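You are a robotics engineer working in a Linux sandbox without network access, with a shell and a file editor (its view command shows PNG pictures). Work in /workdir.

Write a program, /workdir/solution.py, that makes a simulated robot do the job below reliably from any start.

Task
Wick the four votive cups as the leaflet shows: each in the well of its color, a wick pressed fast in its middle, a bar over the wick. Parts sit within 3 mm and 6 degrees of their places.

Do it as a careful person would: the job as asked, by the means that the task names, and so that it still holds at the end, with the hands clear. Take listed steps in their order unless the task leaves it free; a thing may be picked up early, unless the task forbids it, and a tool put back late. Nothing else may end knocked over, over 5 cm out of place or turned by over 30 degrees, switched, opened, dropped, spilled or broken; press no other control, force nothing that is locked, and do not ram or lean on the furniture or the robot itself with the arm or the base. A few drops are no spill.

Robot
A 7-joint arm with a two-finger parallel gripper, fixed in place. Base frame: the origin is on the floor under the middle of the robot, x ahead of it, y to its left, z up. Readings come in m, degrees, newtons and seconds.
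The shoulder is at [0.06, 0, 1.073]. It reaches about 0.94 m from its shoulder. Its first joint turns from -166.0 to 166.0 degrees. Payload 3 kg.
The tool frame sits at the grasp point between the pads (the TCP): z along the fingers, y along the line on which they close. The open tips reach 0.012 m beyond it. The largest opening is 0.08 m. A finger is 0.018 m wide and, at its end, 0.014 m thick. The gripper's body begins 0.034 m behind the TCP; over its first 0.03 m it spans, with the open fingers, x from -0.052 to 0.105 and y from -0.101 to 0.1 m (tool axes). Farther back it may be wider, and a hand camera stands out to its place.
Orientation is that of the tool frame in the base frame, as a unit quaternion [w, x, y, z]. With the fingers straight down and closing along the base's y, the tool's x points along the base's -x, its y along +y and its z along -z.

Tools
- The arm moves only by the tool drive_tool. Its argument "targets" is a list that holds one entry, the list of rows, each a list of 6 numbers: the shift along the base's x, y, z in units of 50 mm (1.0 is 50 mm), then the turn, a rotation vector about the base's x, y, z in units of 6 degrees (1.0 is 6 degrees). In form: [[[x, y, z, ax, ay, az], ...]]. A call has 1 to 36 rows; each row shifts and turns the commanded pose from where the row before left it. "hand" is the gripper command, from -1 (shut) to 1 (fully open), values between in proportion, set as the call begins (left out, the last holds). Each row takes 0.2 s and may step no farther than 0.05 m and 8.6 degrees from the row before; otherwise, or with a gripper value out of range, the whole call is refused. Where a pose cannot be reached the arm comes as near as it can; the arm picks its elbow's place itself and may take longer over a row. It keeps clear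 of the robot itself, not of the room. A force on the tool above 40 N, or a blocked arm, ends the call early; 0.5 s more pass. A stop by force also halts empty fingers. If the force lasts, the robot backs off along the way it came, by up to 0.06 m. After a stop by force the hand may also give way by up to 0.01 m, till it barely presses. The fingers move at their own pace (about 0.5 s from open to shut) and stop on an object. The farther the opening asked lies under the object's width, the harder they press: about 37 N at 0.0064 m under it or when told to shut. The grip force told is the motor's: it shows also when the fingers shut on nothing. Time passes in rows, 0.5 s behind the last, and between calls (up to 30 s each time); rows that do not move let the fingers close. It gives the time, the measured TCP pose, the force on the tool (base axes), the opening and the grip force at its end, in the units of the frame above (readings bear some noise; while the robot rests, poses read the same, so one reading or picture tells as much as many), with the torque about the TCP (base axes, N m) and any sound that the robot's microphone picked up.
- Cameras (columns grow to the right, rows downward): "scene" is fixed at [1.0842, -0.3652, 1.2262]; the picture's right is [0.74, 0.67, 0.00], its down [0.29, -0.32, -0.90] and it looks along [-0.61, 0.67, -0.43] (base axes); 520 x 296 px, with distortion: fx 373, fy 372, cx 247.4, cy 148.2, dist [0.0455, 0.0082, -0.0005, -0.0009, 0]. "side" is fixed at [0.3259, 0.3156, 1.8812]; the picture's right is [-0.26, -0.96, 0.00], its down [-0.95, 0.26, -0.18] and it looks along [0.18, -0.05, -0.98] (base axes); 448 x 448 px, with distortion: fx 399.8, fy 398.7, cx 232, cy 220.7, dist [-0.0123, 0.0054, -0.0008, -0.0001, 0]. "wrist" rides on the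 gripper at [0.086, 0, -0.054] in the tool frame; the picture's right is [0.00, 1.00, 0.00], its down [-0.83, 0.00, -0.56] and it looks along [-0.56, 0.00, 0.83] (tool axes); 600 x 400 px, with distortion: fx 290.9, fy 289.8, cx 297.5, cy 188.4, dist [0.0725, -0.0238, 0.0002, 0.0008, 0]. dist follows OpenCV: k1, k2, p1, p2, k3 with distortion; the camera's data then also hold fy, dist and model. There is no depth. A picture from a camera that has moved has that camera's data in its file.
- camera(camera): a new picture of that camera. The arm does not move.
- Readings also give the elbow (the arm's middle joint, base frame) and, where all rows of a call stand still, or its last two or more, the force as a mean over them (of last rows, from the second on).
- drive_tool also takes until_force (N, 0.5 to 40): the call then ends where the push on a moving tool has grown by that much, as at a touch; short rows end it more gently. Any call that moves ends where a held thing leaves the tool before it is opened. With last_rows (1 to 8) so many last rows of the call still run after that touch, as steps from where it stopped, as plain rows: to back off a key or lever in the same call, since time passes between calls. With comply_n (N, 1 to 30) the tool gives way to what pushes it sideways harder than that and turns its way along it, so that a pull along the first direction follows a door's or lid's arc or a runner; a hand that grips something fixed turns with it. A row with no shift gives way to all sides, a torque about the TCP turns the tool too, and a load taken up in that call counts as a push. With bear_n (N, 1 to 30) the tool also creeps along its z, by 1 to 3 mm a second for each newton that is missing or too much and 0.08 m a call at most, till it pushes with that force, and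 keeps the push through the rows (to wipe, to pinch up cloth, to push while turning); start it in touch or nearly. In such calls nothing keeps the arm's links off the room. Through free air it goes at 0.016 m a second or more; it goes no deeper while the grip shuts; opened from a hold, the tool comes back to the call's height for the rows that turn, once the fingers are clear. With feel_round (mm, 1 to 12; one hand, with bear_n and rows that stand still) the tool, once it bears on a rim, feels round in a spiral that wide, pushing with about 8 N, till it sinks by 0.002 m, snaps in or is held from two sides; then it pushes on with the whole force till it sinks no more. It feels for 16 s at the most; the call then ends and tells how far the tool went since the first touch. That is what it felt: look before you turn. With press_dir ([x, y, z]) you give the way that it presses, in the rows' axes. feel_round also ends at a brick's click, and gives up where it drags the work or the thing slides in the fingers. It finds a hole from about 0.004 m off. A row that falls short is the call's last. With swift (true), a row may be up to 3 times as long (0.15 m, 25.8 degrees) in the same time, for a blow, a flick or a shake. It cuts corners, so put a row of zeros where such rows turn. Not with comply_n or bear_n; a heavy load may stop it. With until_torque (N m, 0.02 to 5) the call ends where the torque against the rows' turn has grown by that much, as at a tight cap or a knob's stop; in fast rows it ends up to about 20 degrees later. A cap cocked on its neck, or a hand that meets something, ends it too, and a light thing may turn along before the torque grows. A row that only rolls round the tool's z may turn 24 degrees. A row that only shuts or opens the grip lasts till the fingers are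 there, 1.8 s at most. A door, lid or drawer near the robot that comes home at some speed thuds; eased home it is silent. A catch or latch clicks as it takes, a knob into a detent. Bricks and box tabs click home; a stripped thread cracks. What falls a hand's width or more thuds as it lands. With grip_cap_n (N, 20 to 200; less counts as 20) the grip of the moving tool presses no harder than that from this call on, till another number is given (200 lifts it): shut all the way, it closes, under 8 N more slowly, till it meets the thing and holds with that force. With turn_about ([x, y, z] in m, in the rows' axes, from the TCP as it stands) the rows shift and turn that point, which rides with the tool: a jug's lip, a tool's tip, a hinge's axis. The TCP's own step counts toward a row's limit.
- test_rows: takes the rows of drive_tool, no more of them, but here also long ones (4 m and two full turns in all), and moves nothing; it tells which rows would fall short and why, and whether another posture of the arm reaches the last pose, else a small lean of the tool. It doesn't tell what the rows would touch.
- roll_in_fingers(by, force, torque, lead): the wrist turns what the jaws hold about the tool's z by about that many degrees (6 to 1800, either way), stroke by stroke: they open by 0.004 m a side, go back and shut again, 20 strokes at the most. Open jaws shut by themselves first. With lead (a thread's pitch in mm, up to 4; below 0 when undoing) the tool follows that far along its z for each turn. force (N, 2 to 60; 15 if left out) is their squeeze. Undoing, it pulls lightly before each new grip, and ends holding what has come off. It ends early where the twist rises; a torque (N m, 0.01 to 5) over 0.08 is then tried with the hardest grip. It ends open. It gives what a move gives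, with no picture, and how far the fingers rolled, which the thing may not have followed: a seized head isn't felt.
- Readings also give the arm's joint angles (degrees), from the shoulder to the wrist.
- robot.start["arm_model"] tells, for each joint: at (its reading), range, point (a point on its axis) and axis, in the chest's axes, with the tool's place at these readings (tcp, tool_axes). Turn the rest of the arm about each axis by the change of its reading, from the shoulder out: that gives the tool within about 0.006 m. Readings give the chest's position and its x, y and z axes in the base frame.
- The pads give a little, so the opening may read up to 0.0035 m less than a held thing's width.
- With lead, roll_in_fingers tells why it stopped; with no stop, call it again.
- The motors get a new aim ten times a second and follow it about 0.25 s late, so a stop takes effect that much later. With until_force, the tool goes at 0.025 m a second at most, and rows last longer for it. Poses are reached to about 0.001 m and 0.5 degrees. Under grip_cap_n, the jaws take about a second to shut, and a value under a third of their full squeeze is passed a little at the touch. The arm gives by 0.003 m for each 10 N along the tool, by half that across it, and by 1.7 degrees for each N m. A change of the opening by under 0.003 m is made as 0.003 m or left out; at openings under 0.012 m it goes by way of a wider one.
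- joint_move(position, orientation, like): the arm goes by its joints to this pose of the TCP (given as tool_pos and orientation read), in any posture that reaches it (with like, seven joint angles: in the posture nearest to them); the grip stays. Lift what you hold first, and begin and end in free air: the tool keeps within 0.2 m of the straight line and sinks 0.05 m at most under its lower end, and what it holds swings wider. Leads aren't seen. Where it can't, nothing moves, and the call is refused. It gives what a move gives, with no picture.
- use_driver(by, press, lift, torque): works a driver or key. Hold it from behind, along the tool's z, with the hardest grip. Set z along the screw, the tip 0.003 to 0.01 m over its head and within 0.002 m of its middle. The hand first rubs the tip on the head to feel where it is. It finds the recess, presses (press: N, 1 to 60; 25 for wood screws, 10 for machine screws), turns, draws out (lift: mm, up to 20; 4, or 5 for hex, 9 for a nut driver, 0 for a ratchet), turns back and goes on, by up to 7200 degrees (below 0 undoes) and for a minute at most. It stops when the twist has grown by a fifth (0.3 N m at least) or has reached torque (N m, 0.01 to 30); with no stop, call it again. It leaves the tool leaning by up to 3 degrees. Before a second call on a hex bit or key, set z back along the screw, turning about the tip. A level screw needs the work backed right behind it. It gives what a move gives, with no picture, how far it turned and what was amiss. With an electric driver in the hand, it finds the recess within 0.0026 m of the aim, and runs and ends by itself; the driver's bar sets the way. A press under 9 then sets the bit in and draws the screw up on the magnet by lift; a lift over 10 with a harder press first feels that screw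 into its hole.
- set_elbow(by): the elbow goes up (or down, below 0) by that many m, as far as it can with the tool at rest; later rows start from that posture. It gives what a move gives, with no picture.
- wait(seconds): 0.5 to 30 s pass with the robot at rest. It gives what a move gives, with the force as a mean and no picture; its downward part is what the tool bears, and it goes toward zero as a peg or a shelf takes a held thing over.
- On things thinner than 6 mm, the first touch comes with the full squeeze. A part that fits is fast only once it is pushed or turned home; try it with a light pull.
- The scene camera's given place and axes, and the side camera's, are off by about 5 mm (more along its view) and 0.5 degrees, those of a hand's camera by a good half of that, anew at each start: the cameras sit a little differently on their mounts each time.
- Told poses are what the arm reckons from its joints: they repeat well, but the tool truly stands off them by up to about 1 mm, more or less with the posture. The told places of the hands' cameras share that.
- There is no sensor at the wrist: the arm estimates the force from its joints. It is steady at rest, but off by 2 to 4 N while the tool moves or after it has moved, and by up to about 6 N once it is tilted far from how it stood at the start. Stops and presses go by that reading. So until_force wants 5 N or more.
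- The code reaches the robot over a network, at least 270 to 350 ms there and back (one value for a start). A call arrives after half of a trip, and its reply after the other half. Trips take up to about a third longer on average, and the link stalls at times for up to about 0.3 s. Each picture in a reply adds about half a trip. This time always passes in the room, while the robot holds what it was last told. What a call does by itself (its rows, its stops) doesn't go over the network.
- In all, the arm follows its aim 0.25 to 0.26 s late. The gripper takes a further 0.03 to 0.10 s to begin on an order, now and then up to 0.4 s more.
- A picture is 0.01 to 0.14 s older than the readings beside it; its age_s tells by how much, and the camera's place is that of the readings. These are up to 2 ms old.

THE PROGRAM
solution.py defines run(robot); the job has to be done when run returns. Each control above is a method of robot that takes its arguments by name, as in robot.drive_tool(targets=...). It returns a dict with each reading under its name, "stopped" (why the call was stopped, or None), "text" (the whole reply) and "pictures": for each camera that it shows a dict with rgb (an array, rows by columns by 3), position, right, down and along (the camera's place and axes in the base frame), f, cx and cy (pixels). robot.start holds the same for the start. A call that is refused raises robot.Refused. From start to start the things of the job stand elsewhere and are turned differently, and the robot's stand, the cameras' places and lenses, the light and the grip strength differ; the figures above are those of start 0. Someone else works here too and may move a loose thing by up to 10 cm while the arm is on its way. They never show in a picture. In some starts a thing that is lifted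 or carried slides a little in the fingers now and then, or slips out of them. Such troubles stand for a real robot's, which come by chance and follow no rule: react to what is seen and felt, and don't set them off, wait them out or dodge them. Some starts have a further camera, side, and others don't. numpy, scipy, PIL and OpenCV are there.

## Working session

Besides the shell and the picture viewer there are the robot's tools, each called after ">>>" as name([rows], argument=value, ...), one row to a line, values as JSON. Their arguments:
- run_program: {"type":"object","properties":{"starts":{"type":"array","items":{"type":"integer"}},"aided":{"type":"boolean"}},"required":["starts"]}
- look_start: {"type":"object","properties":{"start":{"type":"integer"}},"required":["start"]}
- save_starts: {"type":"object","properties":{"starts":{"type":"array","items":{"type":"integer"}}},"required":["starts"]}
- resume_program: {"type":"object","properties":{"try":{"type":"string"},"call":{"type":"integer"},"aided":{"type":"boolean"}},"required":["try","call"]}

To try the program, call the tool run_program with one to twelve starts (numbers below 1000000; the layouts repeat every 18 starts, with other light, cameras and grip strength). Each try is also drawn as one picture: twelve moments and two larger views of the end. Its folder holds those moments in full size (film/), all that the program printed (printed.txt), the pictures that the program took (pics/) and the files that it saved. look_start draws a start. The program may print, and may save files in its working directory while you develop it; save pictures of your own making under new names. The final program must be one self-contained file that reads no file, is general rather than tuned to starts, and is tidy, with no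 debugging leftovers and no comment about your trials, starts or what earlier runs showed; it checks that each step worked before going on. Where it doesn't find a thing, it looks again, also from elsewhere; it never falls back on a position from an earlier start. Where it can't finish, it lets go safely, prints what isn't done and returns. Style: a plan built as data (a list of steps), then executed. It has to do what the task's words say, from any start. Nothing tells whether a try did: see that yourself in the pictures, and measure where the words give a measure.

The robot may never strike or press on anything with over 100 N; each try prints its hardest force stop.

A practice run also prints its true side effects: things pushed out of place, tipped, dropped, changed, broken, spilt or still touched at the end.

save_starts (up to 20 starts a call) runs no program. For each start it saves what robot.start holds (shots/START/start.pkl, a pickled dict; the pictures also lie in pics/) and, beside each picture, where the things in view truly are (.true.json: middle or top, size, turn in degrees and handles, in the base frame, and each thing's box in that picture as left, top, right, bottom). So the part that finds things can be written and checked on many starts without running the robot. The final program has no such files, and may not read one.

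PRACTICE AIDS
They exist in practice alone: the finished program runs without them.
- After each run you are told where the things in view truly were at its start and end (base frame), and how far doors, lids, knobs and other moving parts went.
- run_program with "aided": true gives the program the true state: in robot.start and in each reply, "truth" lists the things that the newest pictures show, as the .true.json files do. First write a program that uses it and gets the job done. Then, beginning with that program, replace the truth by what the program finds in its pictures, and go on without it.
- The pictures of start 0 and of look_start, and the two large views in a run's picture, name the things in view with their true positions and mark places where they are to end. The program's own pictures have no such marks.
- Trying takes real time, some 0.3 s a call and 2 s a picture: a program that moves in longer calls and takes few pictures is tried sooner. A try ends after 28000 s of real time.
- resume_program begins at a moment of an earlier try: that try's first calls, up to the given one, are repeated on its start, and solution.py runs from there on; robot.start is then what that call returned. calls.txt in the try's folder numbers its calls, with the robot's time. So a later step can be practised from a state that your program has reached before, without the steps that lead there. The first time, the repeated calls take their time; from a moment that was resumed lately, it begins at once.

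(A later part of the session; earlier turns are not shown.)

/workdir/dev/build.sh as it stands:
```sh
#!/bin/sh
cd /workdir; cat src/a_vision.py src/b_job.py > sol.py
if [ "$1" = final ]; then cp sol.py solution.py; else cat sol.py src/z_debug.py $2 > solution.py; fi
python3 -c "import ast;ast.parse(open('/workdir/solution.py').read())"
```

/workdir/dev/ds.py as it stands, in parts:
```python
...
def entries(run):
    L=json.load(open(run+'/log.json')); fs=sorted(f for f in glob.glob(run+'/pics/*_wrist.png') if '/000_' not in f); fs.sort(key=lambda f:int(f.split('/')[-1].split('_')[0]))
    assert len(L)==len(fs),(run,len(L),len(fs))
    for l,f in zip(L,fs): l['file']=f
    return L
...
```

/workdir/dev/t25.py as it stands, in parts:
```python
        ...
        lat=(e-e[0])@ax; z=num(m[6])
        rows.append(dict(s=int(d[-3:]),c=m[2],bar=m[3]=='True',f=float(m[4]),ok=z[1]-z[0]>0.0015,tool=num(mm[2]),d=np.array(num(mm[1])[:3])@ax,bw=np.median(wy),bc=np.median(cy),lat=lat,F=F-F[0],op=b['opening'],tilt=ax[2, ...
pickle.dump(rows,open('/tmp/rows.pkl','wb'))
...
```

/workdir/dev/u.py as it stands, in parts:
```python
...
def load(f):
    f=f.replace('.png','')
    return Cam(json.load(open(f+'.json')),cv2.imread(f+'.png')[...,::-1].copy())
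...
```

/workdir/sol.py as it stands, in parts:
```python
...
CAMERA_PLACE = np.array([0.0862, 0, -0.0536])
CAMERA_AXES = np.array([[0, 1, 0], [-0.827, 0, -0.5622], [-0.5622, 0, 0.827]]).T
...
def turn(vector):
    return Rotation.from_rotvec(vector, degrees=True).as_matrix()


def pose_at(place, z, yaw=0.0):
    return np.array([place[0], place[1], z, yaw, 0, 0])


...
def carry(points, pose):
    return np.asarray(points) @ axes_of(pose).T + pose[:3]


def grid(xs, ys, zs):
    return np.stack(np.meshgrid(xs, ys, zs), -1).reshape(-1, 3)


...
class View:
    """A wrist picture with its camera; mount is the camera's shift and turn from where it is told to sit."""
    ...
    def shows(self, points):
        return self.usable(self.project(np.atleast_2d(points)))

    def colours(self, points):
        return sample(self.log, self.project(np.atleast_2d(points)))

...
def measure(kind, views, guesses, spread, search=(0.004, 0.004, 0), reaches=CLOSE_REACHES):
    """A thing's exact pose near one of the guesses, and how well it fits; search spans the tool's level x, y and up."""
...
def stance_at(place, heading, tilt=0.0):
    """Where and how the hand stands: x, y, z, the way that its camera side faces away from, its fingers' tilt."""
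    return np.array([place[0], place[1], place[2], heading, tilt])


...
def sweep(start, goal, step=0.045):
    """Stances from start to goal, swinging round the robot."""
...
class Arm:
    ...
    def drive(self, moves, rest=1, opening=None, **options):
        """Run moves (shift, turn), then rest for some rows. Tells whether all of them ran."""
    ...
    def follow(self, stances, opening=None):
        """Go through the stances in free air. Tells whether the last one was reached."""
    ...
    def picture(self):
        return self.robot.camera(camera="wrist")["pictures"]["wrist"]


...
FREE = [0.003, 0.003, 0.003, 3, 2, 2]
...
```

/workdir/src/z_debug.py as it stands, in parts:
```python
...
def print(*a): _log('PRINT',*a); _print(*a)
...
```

```bash
cd /workdir; cat runs/047*/trials.txt | sed 's/  */ /g'
```

```text
z aim [ 0. 0. -0.25] err [0. 0. 0.2] rot [0. 0. 0.] F [-0.6 -1. 1.1] elbow [0. 0. 0.]
z aim [ 0. 0. -0.5] err [0. 0. 0.5] rot [0. 0. 0.] F [-0.4 -1.1 1.2] elbow [0. 0. 0.]
z aim [ 0. 0. -0.75] err [0. 0. 0.8] rot [0. 0. 0.] F [-0.6 -1. 1.1] elbow [0. 0. 0.]
z aim [ 0. 0. -1.] err [-0.1 -0.1 -0.2] rot [0. 0. 0.] F [-0.2 -0.3 1.1] elbow [ 1.2 -0.3 0.1]
z aim [ 0. 0. -1.25] err [-0.1 -0.1 0.1] rot [0. 0. 0.] F [-0.2 -0.5 1.2] elbow [ 1.2 -0.3 0.1]
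z aim [ 0. 0. -1.5] err [-0.1 -0.1 0.3] rot [0. 0. 0.] F [-0.3 -0.4 1.1] elbow [ 1.2 -0.3 0.1]
z aim [ 0. 0. -1.75] err [-0.1 -0.1 0.6] rot [0. 0. 0.] F [-0.2 -0.5 1.1] elbow [ 1.2 -0.3 0.1]
z aim [ 0. 0. -2.] err [-0.1 -0.1 0.8] rot [0. 0. 0.] F [-0.3 -0.5 1.1] elbow [ 1.2 -0.3 0.1]
z aim [ 0. 0. -2.25] err [ 0.1 -0. 0.2] rot [0. 0. 0.] F [ 0. -0.7 2. ] elbow [ 1.4 -0.5 -1. ]
z aim [ 0. 0. -2.5] err [ 0.1 -0. 0.5] rot [0. 0. 0.] F [ 0. -0.7 2. ] elbow [ 1.4 -0.5 -1. ]
z aim [ 0. 0. -2.75] err [ 0.1 -0. 0.7] rot [0. 0. 0.] F [ 0. -0.7 2. ] elbow [ 1.4 -0.5 -1. ]
z aim [ 0. 0. -3.] err [ 0.1 -0. 1. ] rot [0. 0. 0.] F [ 0. -0.7 2. ] elbow [ 1.4 -0.5 -1. ]
z aim [ 0. 0. -3.25] err [ 0.1 -0. 1.2] rot [0. 0. 0.] F [ 0. -0.7 1.9] elbow [ 1.4 -0.5 -1. ]
z aim [ 0. 0. -3.5] err [ 0. -0.1 0.6] rot [0. 0. 0.] F [-0.1 -0.1 1.8] elbow [ 1.4 -0.5 -1. ]
wait aim [ 0. 0. -3.5] err [ 0. -0.1 0.6] rot [0. 0. 0.] F [-0.1 0. 1.9] elbow [ 1.4 -0.5 -1. ]
wait aim [ 0. 0. -3.5] err [ 0. -0.1 0.6] rot [0. 0. 0.] F [-0.1 0. 2. ] elbow [ 1.4 -0.5 -1. ]
wait aim [ 0. 0. -3.5] err [ 0. -0.1 0.6] rot [0. 0. 0.] F [-0.1 0. 1.9] elbow [ 1.4 -0.5 -1. ]
x aim [ 0.25 0. -3.5 ] err [-0.2 -0.1 0.6] rot [0. 0. 0.] F [-0.1 0. 2. ] elbow [ 1.4 -0.5 -1. ]
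x aim [ 0.5 0. -3.5] err [-0.5 -0.1 0.6] rot [0. 0. 0.] F [-0.1 0. 2. ] elbow [ 1.4 -0.5 -1. ]
x aim [ 0.75 0. -3.5 ] err [-0. -0. 0.6] rot [0. 0. 0.] F [-1. -0.6 0.9] elbow [ 2.7 -1. -0.9]
x aim [ 1. 0. -3.5] err [-0.3 -0. 0.6] rot [0. 0. 0.] F [-1.1 -0.4 1. ] elbow [ 2.7 -1. -0.9]
x aim [ 1.25 -0. -3.5 ] err [-0.5 -0. 0.6] rot [0. 0. 0.] F [-1.2 -0.5 1. ] elbow [ 2.7 -1. -0.9]
x aim [ 1.5 -0. -3.5] err [0.2 0.1 0.5] rot [0. 0. 0.] F [-1.5 -1.1 0.4] elbow [ 2.7 -0.9 -1.8]
x aim [ 1.75 -0. -3.5 ] err [-0.1 0.1 0.5] rot [0. 0. 0.] F [-1.4 -1. 0.4] elbow [ 2.7 -0.9 -1.8]
x aim [ 2. -0. -3.5] err [-0.3 0.1 0.5] rot [0. 0. 0.] F [-1.4 -1. 0.3] elbow [ 2.7 -0.9 -1.8]
x aim [ 2.25 -0. -3.5 ] err [-0.6 0.1 0.5] rot [0. 0. 0.] F [-1.5 -1.1 0.3] elbow [ 2.7 -0.9 -1.8]
x aim [ 2.5 -0. -3.5] err [-0.1 -0.1 0.7] rot [0. 0. 0.] F [-1. -0.9 -0.1] elbow [ 3.6 -0.4 -1.9]
y aim [ 2.5 0.25 -3.5 ] err [-0.1 -0.4 0.7] rot [0. 0. 0.] F [-1. -0.8 0. ] elbow [ 3.6 -0.4 -1.9]
y aim [ 2.5 0.5 -3.5] err [-0.1 -0.6 0.7] rot [0. 0. 0.] F [-1. -0.7 -0.1] elbow [ 3.6 -0.4 -1.9]
y aim [ 2.5 0.75 -3.5 ] err [-0.1 -0.9 0.7] rot [0. 0. 0.] F [-0.9 -0.8 -0.1] elbow [ 3.6 -0.4 -1.9]
y aim [ 2.5 1. -3.5] err [-0.1 -0.1 0.7] rot [0. 0. 0.] F [-1.1 -1.5 -0.4] elbow [ 3.6 -0.4 -1.9]
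y aim [ 2.5 1.25 -3.5 ] err [-0.2 -0.5 0.7] rot [0. 0. 0.] F [-1.2 -1.4 -0.3] elbow [ 3.6 -0.4 -1.9]
y aim [ 2.5 1.5 -3.5] err [-0.2 -0.7 0.7] rot [0. 0. 0.] F [-1.2 -1.4 -0.3] elbow [ 3.6 -0.4 -1.9]
y aim [ 2.5 1.75 -3.5 ] err [-0.2 -1. 0.7] rot [0. 0. 0.] F [-1.1 -1.3 -0.4] elbow [ 3.6 -0.4 -1.9]
y aim [ 2.5 2. -3.5] err [-0.2 -1.2 0.7] rot [0. 0. 0.] F [-1.1 -1.3 -0.3] elbow [ 3.6 -0.4 -1.9]
y aim [ 2.5 2.25 -3.5 ] err [-0.6 -0.2 0.6] rot [0. 0. 0.] F [-0.9 -1.7 -0.3] elbow [ 3.6 -0.4 -1.9]
y aim [ 2.5 2.5 -3.5] err [-0.6 -0.5 0.5] rot [0. 0. 0.] F [-0.9 -1.6 -0.3] elbow [ 3.6 -0.4 -1.9]
up aim [ 2.5 2.5 -2. ] err [-0.6 -0.5 0.4] rot [0. 0. 0.] F [-1.1 -1.5 -0.9] elbow [ 2.3 -0. -1. ]
dn aim [ 2.5 2.5 -3.5] err [-0.6 -0.6 0.6] rot [0. 0. 0.] F [-1.1 -1.7 -0.2] elbow [ 3.6 -0.3 -1.9]
up aim [ 2.5 2.5 -2. ] err [-0.6 -0.7 0.2] rot [0. 0. 0.] F [-1. -1.3 -0.9] elbow [ 2.2 0.1 -0.9]
dn aim [ 2.5 2.5 -3.5] err [-0.6 -0.6 0.5] rot [0. 0. 0.] F [-0.6 -1.4 0. ] elbow [ 3.6 -0.3 -1.9]
up aim [ 2.5 2.5 -2. ] err [-0.8 -0.6 0.4] rot [0. 0. 0.] F [-0.4 -1.3 -0.5] elbow [ 2.2 0.1 -0.9]
dn aim [ 2.5 2.5 -3.5] err [-0.7 -0.4 0.8] rot [0. 0. 0.] F [-0.2 -1. -0.2] elbow [ 3.4 -0.2 -2. ]
up aim [ 2.5 2.5 -1. ] err [-0.7 -0.6 0.9] rot [0. 0. 0.] F [-0.2 -1.1 -1. ] elbow [ 2.3 -0. -0.8]
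dn aim [ 2.5 2.5 -3.5] err [-0.4 -0.7 0.8] rot [0. 0. 0.] F [-0.2 -0.8 0.1] elbow [ 3.7 -0.2 -1.8]
up aim [ 2.5 2.5 -1. ] err [-0.5 -0.7 0.5] rot [0. 0. 0.] F [ 0.1 -1.6 -1.7] elbow [ 2.2 -0. -0.8]
dn aim [ 2.5 2.5 -3.5] err [-0.6 -0.6 1. ] rot [0. 0. 0.] F [ 0.3 -1.2 -0.4] elbow [ 2.8 -0.8 -2. ]
up aim [ 2.5 2.5 -1. ] err [-0.5 -0.6 0.6] rot [0. 0. 0.] F [-0.1 -0.8 -1.8] elbow [ 2.2 -0. -0.9]
dn aim [ 2.5 2.5 -3.5] err [-0.6 -0.6 0.8] rot [0. 0. 0.] F [-0.2 -0.9 -0.2] elbow [ 2.7 -0.6 -1.8]
up aim [2.5 2.5 0.5] err [-0.5 -0.7 1. ] rot [-0.1 -0.1 -0. ] F [-0.8 -0.9 -1.4] elbow [ 1.5 -0.4 0.1]
dn aim [ 2.5 2.5 -3.5] err [-0.4 -0.6 0.2] rot [-0.1 0.1 0. ] F [-0.3 -1. 0.6] elbow [ 3.9 -0.4 -2. ]
up aim [2.5 2.5 0.5] err [-0.6 -0.6 0.2] rot [-0.1 0.1 0. ] F [-0.7 -1.3 -0.8] elbow [ 1.4 -0.4 -1. ]
dn aim [ 2.5 2.5 -3.5] err [-0.7 -0.6 1. ] rot [-0.1 0.1 0. ] F [-0.9 -1.1 0.7] elbow [ 2.6 -0.7 -1.9]
up aim [2.5 2.5 0.5] err [-0.4 -0.7 0.9] rot [-0.1 0.1 0. ] F [-1. -1.4 -0.7] elbow [ 1.6 -0.4 -0.8]
dn aim [ 2.5 2.5 -3.5] err [-0.4 -0.7 0.9] rot [-0.1 0.1 0. ] F [-1. -0.6 0.3] elbow [ 3.6 -0.5 -1.9]
up aim [2.5 2.5 6.5] err [-0.6 -0.8 0.3] rot [-0.1 0.1 0. ] F [-1.5 -0.4 -1. ] elbow [-0.7 -0.5 1. ]
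dn aim [ 2.5 2.5 -3.5] err [-0.5 -0.5 0.9] rot [-0.1 0.1 0. ] F [-0.4 -1.6 2.3] elbow [ 2.7 -0.9 -1.9]
up aim [2.5 2.5 6.5] err [-0.7 -0.6 0.9] rot [-0.1 0.1 0. ] F [-0.8 -1.5 -1.9] elbow [-1.3 0.2 1. ]
dn aim [ 2.5 2.5 -3.5] err [-0.5 -0.8 0.9] rot [-0.1 0.1 0. ] F [-0.3 -0.1 0.1] elbow [ 2.8 -0.9 -1.9]
up aim [2.5 2.5 6.5] err [-0.5 -0.8 0.9] rot [-0.1 0.1 0. ] F [-0.4 -0.3 -0.8] elbow [-0.8 -0.7 1.1]
dn aim [ 2.5 2.5 -3.5] err [-0.4 -0.6 0.6] rot [-0.1 0.1 0. ] F [-1.2 -0.3 0.2] elbow [ 2.8 -0.7 -1.9]
upslow aim [2.5 2.5 6.5] err [-0.5 -0.7 0.8] rot [-0.1 0.1 0. ] F [-1.4 -0.4 -2.1] elbow [-0.9 -0.8 1.1]
dnslow aim [ 2.5 2.5 -3.5] err [-0.2 -0.6 0.7] rot [-0.1 0.1 0. ] F [-0.6 -1. 0. ] elbow [ 3.3 -1.8 -1.9]
upslow aim [2.5 2.5 6.5] err [-0.7 -0.6 1.1] rot [-0.1 0.1 0. ] F [-0.2 -0.7 -2.3] elbow [-0.7 -0.6 1.1]
dnslow aim [ 2.5 2.5 -3.5] err [-0.5 -0.6 0.6] rot [-0.1 0.1 0. ] F [ 0. -0.8 0.8] elbow [ 3.2 -1.8 -2.1]
upslow aim [2.5 2.5 6.5] err [-0.8 -0.7 0.5] rot [-0.1 0.1 0. ] F [-0.2 0.2 -2.4] elbow [-0.8 -0.5 1.2]
dnslow aim [ 2.5 2.5 -3.5] err [-0.1 -0.7 0.4] rot [-0.1 0.1 0. ] F [-0.2 -1.8 1.2] elbow [ 3.3 -1.8 -1.9]
wait aim [ 2.5 2.5 -3.5] err [-0.1 -0.7 0.5] rot [-0.1 0.1 0. ] F [-0.3 -1.9 1.3] elbow [ 3.3 -1.8 -1.9]
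wait aim [ 2.5 2.5 -3.5] err [-0.1 -0.7 0.5] rot [-0.1 0.1 0. ] F [-0.3 -1.9 1.3] elbow [ 3.3 -1.8 -1.9]
wait aim [ 2.5 2.5 -3.5] err [-0.1 -0.7 0.5] rot [-0.1 0.1 0. ] F [-0.4 -1.9 1.2] elbow [ 3.3 -1.8 -1.9]
zu aim [ 2.5 2.5 -3.75] err [-0.1 -0.7 0.7] rot [-0.1 0.1 0. ] F [-0.3 -1.9 1.2] elbow [ 3.3 -1.8 -1.9]
zu aim [ 2.5 2.5 -4. ] err [-0.1 -0.7 1. ] rot [-0.1 0.1 0. ] F [-0.3 -1.9 1.2] elbow [ 3.3 -1.8 -1.9]
zu aim [ 2.5 2.5 -4.25] err [-0.1 -0.7 1.2] rot [-0.1 0.1 0. ] F [-0.3 -1.9 1.3] elbow [ 3.3 -1.8 -1.9]
zu aim [ 2.5 2.5 -4.5] err [-0.3 -0.5 0.5] rot [-0.1 0.1 0. ] F [-0.1 -2. 1.5] elbow [ 4.3 -1. -1.7]
zu aim [ 2.5 2.5 -4.75] err [-0.2 -0.6 0.9] rot [-0.1 0.1 0. ] F [-0.3 -2.1 1.4] elbow [ 4.3 -1. -1.7]
zu aim [ 2.5 2.5 -5. ] err [-0.2 -0.6 1.1] rot [-0.1 0.1 0. ] F [-0.2 -2.1 1.4] elbow [ 4.3 -1. -1.7]
zu aim [ 2.5 2.5 -5.25] err [-0.2 -0.6 1.4] rot [-0.1 0.1 0. ] F [-0.2 -2.1 1.3] elbow [ 4.3 -1. -1.7]
zu aim [ 2.5 2.5 -5.5] err [-0.2 -0.6 1.6] rot [-0.1 0.1 0. ] F [-0.2 -2. 1.4] elbow [ 4.3 -1. -1.7]
```

```bash
cd /workdir; cat dev/ds.py; python3 - <<'E'
import sys,json,numpy as np
sys.path.insert(0,'/workdir'); 
from sol import *
np.set_printoptions(precision=2,suppress=True,linewidth=200)
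d='runs/046_start139'; L=json.load(open(d+'/log.json'))
for l in L[60:85]:
    p=json.load(open(d+'/pics/%03d_wrist.json'%l['n']))
    A=np.array([p[k] for k in('right','down','along')]).T; T=A@CAMERA_AXES.T
    print(l['n'],l['tool_pos'],p['position'],(np.array(p['position'])-T@CAMERA_PLACE-l['tool_pos'])*1000,p.get('age_s'))
E
```

```text
import json,glob,numpy as np,cv2
def entries(run):
    L=json.load(open(run+'/log.json')); fs=sorted(f for f in glob.glob(run+'/pics/*_wrist.png') if '/000_' not in f); fs.sort(key=lambda f:int(f.split('/')[-1].split('_')[0]))
    assert len(L)==len(fs),(run,len(L),len(fs))
    for l,f in zip(L,fs): l['file']=f
    return L
def picture(f):
    d=json.load(open(f.replace('.png','.json'))); d['rgb']=cv2.imread(f)[...,::-1].copy(); return d
RUNS=sorted(glob.glob('runs/033_*')+glob.glob('runs/034_*')+glob.glob('runs/016_*'))
def things(run):
    T={}
    for l in entries(run):
        if l['tag'] in('survey','plate'):
            for t in l['truth']: T[(t['name'],tuple(np.round(t['centre'],2)))]=t
    return list(T.values())Traceback (most recent call last):
  File "<stdin>", line 7, in <module>
FileNotFoundError: [Errno 2] No such file or directory: 'runs/046_start139/pics/184_wrist.json'
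```

```bash
cd /workdir; python3 - <<'E'
import sys,json,numpy as np
sys.path.insert(0,'/workdir'); sys.path.insert(0,'/workdir/dev')
from sol import *; import ds
np.set_printoptions(precision=2,suppress=True,linewidth=200)
d='runs/046_start139'; L=ds.entries(d); A={int(r[0]):r for r in json.load(open(d+'/aim.json'))}
for l in L[56:80]:
    p=ds.picture(l['file'])
    M=np.array([p[k] for k in('right','down','along')]).T; T=M@CAMERA_AXES.T
    print(l['n'],l['tool_pos'],p['position'],(np.array(p['position'])-T@CAMERA_PLACE-l['tool_pos'])*1000,p.get('age_s'),np.round(A[l['n']-1][1:4],1))
E
```

```text
Traceback (most recent call last):
  File "<stdin>", line 9, in <module>
KeyError: 170
```

```bash
cd /workdir; python3 - <<'E'
import sys,json,numpy as np
sys.path.insert(0,'/workdir'); sys.path.insert(0,'/workdir/dev')
from sol import *; import ds
np.set_printoptions(precision=2,suppress=True,linewidth=200)
d='runs/046_start139'; L=ds.entries(d); A={int(r[0]):r for r in json.load(open(d+'/aim.json'))}
for l in L[57:85]:
    p=ds.picture(l['file'])
    M=np.array([p[k] for k in('right','down','along')]).T; T=M@CAMERA_AXES.T
    print(l['n'],l['tool_pos'],p['position'],(np.array(p['position'])-T@CAMERA_PLACE-l['tool_pos'])*1000,p.get('age_s'),np.round(A.get(l['n']-1,[0]*4)[1:4],1))
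print(p['right'],p['down'])
E
```

```text
178 [0.393, 0.4616, 0.8855] [0.4547, 0.4009, 0.9395] [ 0.25 -0.28  0.37] 0.113 [-0.5 -1.5  1.4]
180 [0.4214, 0.4893, 0.8715] [0.4832, 0.4285, 0.9252] [ 0.36 -0.39  0.04] 0.123 [-0.3 -1.9  0.9]
182 [0.3658, 0.4332, 0.872] [0.4275, 0.3726, 0.9259] [ 0.26 -0.19  0.27] 0.11 [ 0.1 -1.2  0.9]
184 [0.3928, 0.4612, 0.8597] [0.4546, 0.4004, 0.9137] [ 0.36 -0.38  0.36] 0.123 [-0.4 -1.   0.6]
187 [0.3942, 0.4608, 0.8407] [0.456, 0.4001, 0.8946] [ 0.36 -0.28  0.26] 0.137 [-0.2 -1.1  1.3]
190 [0.3943, 0.4608, 0.8438] [0.4561, 0.4001, 0.8977] [ 0.37 -0.28  0.25] 0.131 [-0.1 -1.1  0.8]
196 [0.3936, 0.4606, 0.8406] [0.4552, 0.3999, 0.8943] [ 0.19 -0.26  0.04] 0.135 [-0.4 -1.9  1.6]
199 [0.3937, 0.4607, 0.8434] [0.4553, 0.4, 0.8972] [ 0.16 -0.27  0.15] 0.132 [-0.3 -1.8  0.8]
205 [0.3943, 0.4609, 0.8399] [0.4563, 0.4003, 0.8937] [ 0.56 -0.19  0.15] 0.123 [-0.  -1.5  1.2]
210 [0.3944, 0.461, 0.8425] [0.456, 0.4001, 0.8965] [ 0.16 -0.47  0.37] 0.11 [ 0.1 -1.4  0.7]
216 [0.395, 0.461, 0.8401] [0.4565, 0.4004, 0.8939] [ 0.08 -0.18  0.14] 0.134 [ 0.4 -1.4  1.4]
220 [0.395, 0.461, 0.8429] [0.4567, 0.4005, 0.8968] [ 0.28 -0.07  0.24] 0.137 [ 0.4 -1.4  1.1]
226 [0.3938, 0.461, 0.84] [0.4556, 0.4001, 0.8937] [ 0.35 -0.53  0.01] 0.127 [-0.1 -1.5  1.4]
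230 [0.3938, 0.4609, 0.8425] [0.4556, 0.4002, 0.8962] [ 0.38 -0.31  0.01] 0.13 [-0.1 -1.6  0.8]
234 [0.7213, 0.1139, 0.9064] [0.6471, 0.0705, 0.9601] [0.34 0.05 0.22] 0.133 [ 0.1 -1.   1.2]
236 [0.7215, 0.114, 0.8422] [0.6474, 0.0702, 0.8957] [ 0.42 -0.34  0.01] 0.138 [-0.1 -1.   1.4]
239 [0.7219, 0.1139, 0.8073] [0.6478, 0.0701, 0.8608] [ 0.45 -0.34  0.05] 0.128 [-0.2 -1.6  1.7]
244 [0.4538, 0.523, 0.8898] [0.5157, 0.4629, 0.9438] [ 0.17 -0.36 -0.09] 0.138 [ 0.3 -1.6  1.8]
245 [0.4538, 0.523, 0.8898] [0.5157, 0.4629, 0.9438] [ 0.18 -0.36 -0.09] 0.114 [0 0 0]
247 [0.4546, 0.522, 0.8895] [0.5169, 0.462, 0.9438] [ 0.59 -0.25  0.21] 0.111 [-0.5 -1.8  1.5]
253 [0.4535, 0.5227, 0.8849] [0.5154, 0.4621, 0.9391] [ 0.53 -0.41  0.23] 0.141 [ 0.  -1.7  1.6]
255 [0.4814, 0.5509, 0.8721] [0.5428, 0.4904, 0.926] [ 0.04 -0.3  -0.08] 0.14 [ 0.2 -1.8  1.7]
257 [0.4248, 0.494, 0.8721] [0.4869, 0.4334, 0.9256] [ 0.36 -0.37 -0.01] 0.125 [-0.3 -1.6  1.8]
259 [0.4531, 0.5225, 0.86] [0.5152, 0.4618, 0.9139] [ 0.36 -0.48  0.36] 0.138 [-0.4 -1.5  1.8]
262 [0.455, 0.5222, 0.8403] [0.5172, 0.4618, 0.8938] [ 0.45 -0.19 -0.02] 0.108 [-0.4 -1.2  2.1]
265 [0.4552, 0.5222, 0.8432] [0.5173, 0.462, 0.8969] [0.36 0.   0.16] 0.115 [-0.2 -1.2  1.4]
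271 [0.4548, 0.522, 0.84] [0.517, 0.4615, 0.8934] [ 0.46 -0.26 -0.09] 0.117 [ 0.1 -1.1  1.8]
275 [0.4549, 0.5221, 0.8428] [0.5171, 0.4615, 0.8964] [ 0.45 -0.37  0.09] 0.117 [ 0.2 -1.   1.5]
[-0.6976, -0.7165, -0.0014] [-0.5927, 0.5761, 0.563]
```

```bash
cd /workdir; cat > dev/exp11.py <<'E'


# ---- bench: how the arm follows small commands, seen by the camera
def run(robot):
    a=Arm(robot); out=open('trials.txt','w'); s=stance_at([0.128,0.572,0.95],84)
    a.follow(sweep(a.stance,s)+sweep(s,stance_at([0.128,0.572,0.80],84),0.02))
    a.drive([],rest=5); p0=a.place; aim=np.zeros(3); v0=View(a.picture(),np.zeros(6),0.08); P=pose_at([0.128,0.572],0.76,-6)
    P=measure('plate',v0,P,FREE,(0.006,0.006,0))[0]; pts=carry(grid(np.linspace(-.1,.1,200),np.linspace(-.06,.06,120),0),P); pts=pts[v0.shows(pts)]; c0=v0.colours(pts)[:,1]; last=np.zeros(3); T=turn([0,0,-84])
    def go(tag,d,n=1,rest=2,**k):
        nonlocal aim,last
        d=T.T@np.array(d,float)/1000; aim=aim+d; a.drive([(d/n,np.zeros(3))]*n,rest=rest,**k); v=View(a.picture(),np.zeros(6),0.08); v.place,v.axes=v0.place,v0.axes
        def r(x): e=v.colours(pts-x/1000)[:,1]-c0; return e-e.mean()
        last=least_squares(r,aim*1000+1e-3,diff_step=None,x_scale=1,jac=lambda x:np.stack([(r(x+0.1*e)-r(x-0.1*e))/0.2 for e in np.eye(3)],1),max_nfev=8).x
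        out.write('%s aim %s told-aim %s seen-aim %s F %s\n'%(tag,np.round(T@aim*1000,2),np.round(T@(a.place-p0-aim)*1000,1),np.round(T@(last-aim*1000),2),np.round(T@a.reading['force'],1))); out.flush()
    for i in range(12): go('z',[0,0,0.25])
    for i in range(8): go('z',[0,0,-0.25])
    for i in range(8): go('y',[0,0.25,0])
    for i in range(8): go('x',[0.25,0,0])
    for s in(2,4):
        for i in range(3): go('up',[0,0,s]); go('dn',[0,0,-s])
E
sh dev/build.sh x dev/exp11.py
```

```text
(no output)
```

>>> run_program(starts=[137], aided=true)

```text
start 137: the program ran to its end; ended at 97 s after 99 calls; force stops 0; side effects: none; picture: runs/048_start137/film.png
truly, at the start (base frame, m): pouring plate middle [0.128, 0.572, 0.75], turned -6.0 degrees; white votive cup middle [-0.07, 0.416, 0.766], turned -59.0 degrees; votive wick middle [0.335, 0.539, 0.777], turned 8.0 degrees; centering bar middle [0.312, 0.434, 0.747], turned -142.0 degrees; green votive cup middle [-0.122, 0.599, 0.766], turned -139.0 degrees; votive wick middle [0.413, 0.54, 0.777], turned -149.0 degrees; centering bar middle [0.369, 0.45, 0.747], turned 90.0 degrees; blue votive cup middle [-0.252, 0.621, 0.766], turned 95.0 degrees; votive wick middle [0.385, 0.703, 0.777], turned 5.0 degrees; centering bar middle [0.475, 0.659, 0.747], turned -62.0 degrees; red votive cup middle [0.131, 0.432, 0.766], turned -148.0 degrees; votive wick middle [0.394, 0.629, 0.777], turned 15.0 degrees; centering bar middle [0.476, 0.377, 0.747], turned 91.0 degrees
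truly, at the end (base frame, m): pouring plate middle [0.128, 0.572, 0.75], turned -6.0 degrees; white votive cup middle [-0.07, 0.416, 0.766], turned -59.0 degrees; votive wick middle [0.335, 0.539, 0.777], turned 8.0 degrees; centering bar middle [0.312, 0.434, 0.747], turned -142.0 degrees; green votive cup middle [-0.122, 0.599, 0.766], turned -139.0 degrees; votive wick middle [0.413, 0.54, 0.777], turned -149.0 degrees; centering bar middle [0.369, 0.45, 0.747], turned 90.0 degrees; blue votive cup middle [-0.252, 0.621, 0.766], turned 95.0 degrees; votive wick middle [0.385, 0.703, 0.777], turned 5.0 degrees; centering bar middle [0.475, 0.659, 0.747], turned -62.0 degrees; red votive cup middle [0.131, 0.432, 0.766], turned -148.0 degrees; votive wick middle [0.394, 0.629, 0.777], turned 15.0 degrees; centering bar middle [0.476, 0.377, 0.747], turned 91.0 degrees; leaflet middle [0.125, 0.81, 0.873], turned 8.0 degrees
```

```bash
cd /workdir; cat runs/048*/trials.txt | sed 's/  */ /g'
```

```text
z aim [0. 0. 0.25] told-aim [ 0. 0. -0.2] seen-aim [ 0.01 -0.03 -0.24] F [-0.3 0.1 -0.5]
z aim [0. 0. 0.5] told-aim [ 0. 0. -0.5] seen-aim [ 0.01 -0.02 -0.49] F [-0.3 0.1 -0.4]
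z aim [0. 0. 0.75] told-aim [ 0. 0. -0.8] seen-aim [ 0.01 -0. -0.75] F [-0.3 0.1 -0.4]
z aim [0. 0. 1.] told-aim [ 0. 0. -1.] seen-aim [ 0. -0. -0.99] F [-0.3 -0. -0.4]
z aim [0. 0. 1.25] told-aim [ 0.3 -0.2 -0.3] seen-aim [ 0.01 -0. -0.29] F [-0.3 -0.4 -0.9]
z aim [0. 0. 1.5] told-aim [ 0.3 -0.2 -0.6] seen-aim [ 0.01 -0.02 -0.51] F [-0.2 -0.4 -1. ]
z aim [0. 0. 1.75] told-aim [ 0.3 -0.2 -0.8] seen-aim [ 0.01 -0.02 -0.76] F [-0.2 -0.4 -0.9]
z aim [0. 0. 2.] told-aim [ 0.3 -0.2 -1.1] seen-aim [ 0.01 -0.01 -1.02] F [-0.2 -0.4 -0.9]
z aim [0. 0. 2.25] told-aim [ 0.3 -0.2 -1.3] seen-aim [ 0.01 -0.01 -1.27] F [-0.3 -0.4 -0.9]
z aim [0. 0. 2.5] told-aim [ 0.1 -0.3 -0.5] seen-aim [ 0.01 -0.04 -0.56] F [-0.1 -0.4 -1.3]
z aim [0. 0. 2.75] told-aim [ 0.1 -0.3 -0.7] seen-aim [ 0.03 -0.02 -0.78] F [ 0.1 -0.5 -1.2]
z aim [0. 0. 3.] told-aim [ 0.1 -0.3 -1. ] seen-aim [ 0.03 -0.04 -1.03] F [-0. -0.5 -1.2]
z aim [0. 0. 2.75] told-aim [ 0.1 -0.3 -0.7] seen-aim [ 0.03 -0.02 -0.79] F [-0.1 -0.4 -1.3]
z aim [0. 0. 2.5] told-aim [ 0.1 -0.3 -0.5] seen-aim [ 0.03 -0.03 -0.53] F [-0. -0.5 -1.2]
z aim [0. 0. 2.25] told-aim [ 0.1 -0.3 -0.2] seen-aim [ 0.03 -0.04 -0.29] F [ 0. -0.4 -1.2]
z aim [0. 0. 2.] told-aim [ 0.1 0. -1.3] seen-aim [ 0.04 -0.04 -0.99] F [-0.2 -0.4 -0.4]
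z aim [0. 0. 1.75] told-aim [ 0.1 0. -1. ] seen-aim [ 0.03 -0.03 -0.75] F [-0.1 -0.5 -0.3]
z aim [0. 0. 1.5] told-aim [ 0.1 0. -0.8] seen-aim [ 0.03 -0.03 -0.5 ] F [-0.1 -0.5 -0.4]
z aim [0. 0. 1.25] told-aim [ 0.1 0. -0.5] seen-aim [ 0.03 -0.05 -0.25] F [-0.1 -0.5 -0.4]
z aim [0. 0. 1.] told-aim [ 0.1 0. -0.3] seen-aim [ 0.03 -0.05 -0. ] F [-0.1 -0.5 -0.5]
y aim [0. 0.25 1. ] told-aim [ 0.1 -0.2 -0.3] seen-aim [ 0.03 -0.29 0. ] F [-0.2 -0.5 -0.5]
y aim [0. 0.5 1. ] told-aim [ 0.2 0.2 -0.1] seen-aim [ 0.25 0.39 -0.02] F [-0.7 -0.9 -0.9]
y aim [0. 0.75 1. ] told-aim [ 0.2 -0. -0.1] seen-aim [0.25 0.12 0.01] F [-0.6 -0.9 -0.9]
y aim [0. 1. 1.] told-aim [ 0.2 -0.3 0. ] seen-aim [ 0.25 -0.12 0.01] F [-0.6 -0.9 -0.9]
y aim [0. 1.25 1. ] told-aim [ 0.2 -0.5 -0.1] seen-aim [ 0.25 -0.37 0.02] F [-0.7 -0.8 -0.9]
y aim [0. 1.5 1. ] told-aim [-0.6 -0.4 0. ] seen-aim [-0.71 -0.42 0.05] F [-0.4 -0.8 -0.9]
y aim [0. 1.75 1. ] told-aim [-0.3 0.2 -0.3] seen-aim [-0.52 0.22 0.06] F [-0.5 -1. -0.3]
y aim [0. 2. 1.] told-aim [-0.3 -0.1 -0.2] seen-aim [-0.51 -0.04 0.09] F [-0.6 -1.1 -0.3]
x aim [0.25 2. 1. ] told-aim [-0.5 -0.1 -0.2] seen-aim [-0.76 -0.04 0.08] F [-0.5 -0.9 -0.3]
x aim [0.5 2. 1. ] told-aim [-0.8 -0.1 -0.2] seen-aim [-1.01 -0.03 0.09] F [-0.6 -1. -0.2]
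x aim [0.75 2. 1. ] told-aim [-0.2 -0.2 -0.1] seen-aim [-0.31 -0.29 0.07] F [-0.8 -0.3 -0.5]
x aim [1. 2. 1.] told-aim [-0.4 -0.2 0. ] seen-aim [-0.55 -0.29 0.08] F [-0.9 -0.3 -0.5]
x aim [1.25 2. 1. ] told-aim [-0.6 -0.2 0. ] seen-aim [-0.8 -0.27 0.08] F [-0.8 -0.3 -0.4]
x aim [1.5 2. 1. ] told-aim [-0.9 -0.2 0. ] seen-aim [-1.05 -0.27 0.08] F [-0.9 -0.4 -0.4]
x aim [1.75 2. 1. ] told-aim [-1.1 -0.2 0. ] seen-aim [-1.3 -0.26 0.08] F [-0.9 -0.4 -0.5]
x aim [2. 2. 1.] told-aim [-0.3 -0.3 -0.1] seen-aim [-0.62 -0.48 0. ] F [-1.3 -0.3 -0.5]
up aim [2. 2. 3.] told-aim [-0.5 -0.4 -0.5] seen-aim [-0.54 -0.45 -0.55] F [-1.1 -0.4 -1.1]
dn aim [2. 2. 1.] told-aim [-0.5 -0.5 -0.6] seen-aim [-0.59 -0.5 -0.46] F [-0.7 -1.4 -0.1]
up aim [2. 2. 3.] told-aim [-0.4 -0.4 -0.8] seen-aim [-0.56 -0.45 -0.59] F [-1.2 -0.8 -1.5]
dn aim [2. 2. 1.] told-aim [-0.5 -0.5 -0.6] seen-aim [-0.57 -0.51 -0.44] F [-0.8 -0.9 -0.2]
up aim [2. 2. 3.] told-aim [-0.6 -0.4 -0.4] seen-aim [-0.55 -0.48 -0.58] F [-1.4 -0.7 -1.2]
dn aim [2. 2. 1.] told-aim [-0.5 -0.4 -0.7] seen-aim [-0.55 -0.54 -0.42] F [-0.3 -1. -0.2]
up aim [2. 2. 5.] told-aim [-0.6 -0.4 -0.7] seen-aim [-0.6 -0.47 -0.73] F [-1.4 -0.3 -1.1]
dn aim [2. 2. 1.] told-aim [-0.5 -0.5 -0.8] seen-aim [-0.66 -0.54 -0.55] F [-0.4 0.2 -0.1]
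up aim [2. 2. 5.] told-aim [-0.4 -0.3 -0.5] seen-aim [-0.61 -0.5 -0.76] F [-1. -0.2 -1.3]
dn aim [2. 2. 1.] told-aim [-0.7 -0.5 -0.7] seen-aim [-0.68 -0.53 -0.54] F [-0.4 0.8 0.9]
up aim [2. 2. 5.] told-aim [-0.5 -0.5 -0.3] seen-aim [-0.65 -0.45 -0.39] F [-0.7 0.3 -1.6]
dn aim [2. 2. 1.] told-aim [-0.4 -0.1 -0.5] seen-aim [-0.55 -0.3 -0.41] F [-0.8 0. -0.2]
```

```bash
cd /workdir; sed -i 's/tilt=ax\[2,:2\]\*57.3))/tilt=ax[2,:2]*57.3,rad=(lambda u:u\/np.linalg.norm(u))(np.r_[np.array(b["tool_pos"][:2])-[0.06,0],0])@ax,r=np.hypot(b["tool_pos"][0]-0.06,b["tool_pos"][1])))/' dev/t25.py; python3 dev/t25.py >/dev/null; python3 - <<'E'
import pickle,numpy as np,collections
rows=pickle.load(open('/tmp/rows.pkl','rb'))
np.set_printoptions(precision=2,suppress=True,linewidth=200)
for s in sorted({r['s'] for r in rows},key=lambda s:np.mean([abs(r['rad'][1]) for r in rows if r['s']==s])):
    R=[r for r in rows if r['s']==s]
    one=lambda r:r['f']>0 and 1.5<r['F'][:-1].max()<3.3
    f=lambda b:'%d/%d'%(sum(r['ok'] for r in R if r['bar']==b and one(r)),sum(r['bar']==b and one(r) for r in R))
    # drift per newton
    X=np.array([[r['F'][k],*(r['lat'][k]@np.array([r['rad'],np.cross([0,0,1],r['rad'])]).T)] for r in R for k in range(1,len(r['F'])-1)])
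    print(s,'|rad.y|=%.2f'%np.mean([abs(r['rad'][1]) for r in R]),'r %.2f'%np.mean([r['r'] for r in R]),'pre',f(0),'bar',f(1),'zero',sum(r['ok'] for r in R if r['f']==0),'op',np.median([r['op'] for r in R]),'F1',np.median([r['F'][:-1].max() for r in R if one(r)]).round(2),'drift',X[:,0]@X[:,1:]/(X[:,0]@X[:,0]),'tilt',np.mean([r['tilt'] for r in R],0))
E
```

```text
141 |rad.y|=0.14 r 0.62 pre 5/11 bar 2/27 zero 2 op 0.0013 F1 2.4 drift [ 0.05 -0.01] tilt [-0.07 -0.01]
133 |rad.y|=0.15 r 0.64 pre 4/9 bar 4/6 zero 0 op 0.0014 F1 2.4 drift [0.07 0.  ] tilt [0.06 0.01]
137 |rad.y|=0.18 r 0.60 pre 4/8 bar 0/29 zero 0 op 0.0014 F1 2.2 drift [ 0.03 -0.02] tilt [0.11 0.1 ]
134 |rad.y|=0.54 r 0.63 pre 4/6 bar 3/19 zero 0 op 0.0012 F1 2.0 drift [ 0.04 -0.02] tilt [0.03 0.06]
135 |rad.y|=0.73 r 0.62 pre 4/12 bar 3/8 zero 1 op 0.001 F1 2.5 drift [0.03 0.01] tilt [0.04 0.05]
140 |rad.y|=0.93 r 0.65 pre 4/5 bar 2/12 zero 2 op 0.0013 F1 2.2 drift [ 0.03 -0.03] tilt [ 0.06 -0.05]
132 |rad.y|=0.98 r 0.60 pre 4/8 bar 2/9 zero 0 op 0.0009 F1 2.3 drift [0.02 0.01] tilt [-0.17  0.05]
139 |rad.y|=0.99 r 0.62 pre 4/16 bar 3/3 zero 1 op 0.0012 F1 2.6 drift [ 0.05 -0.  ] tilt [ 0.03 -0.01]
138 |rad.y|=0.99 r 0.66 pre 4/15 bar 5/18 zero 0 op 0.0013 F1 2.3 drift [-0.01  0.  ] tilt [0.04 0.07]
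136 |rad.y|=1.00 r 0.48 pre 4/6 bar 4/10 zero 0 op 0.0014 F1 2.5 drift [ 0.07 -0.01] tilt [ 0.06 -0.07]
```

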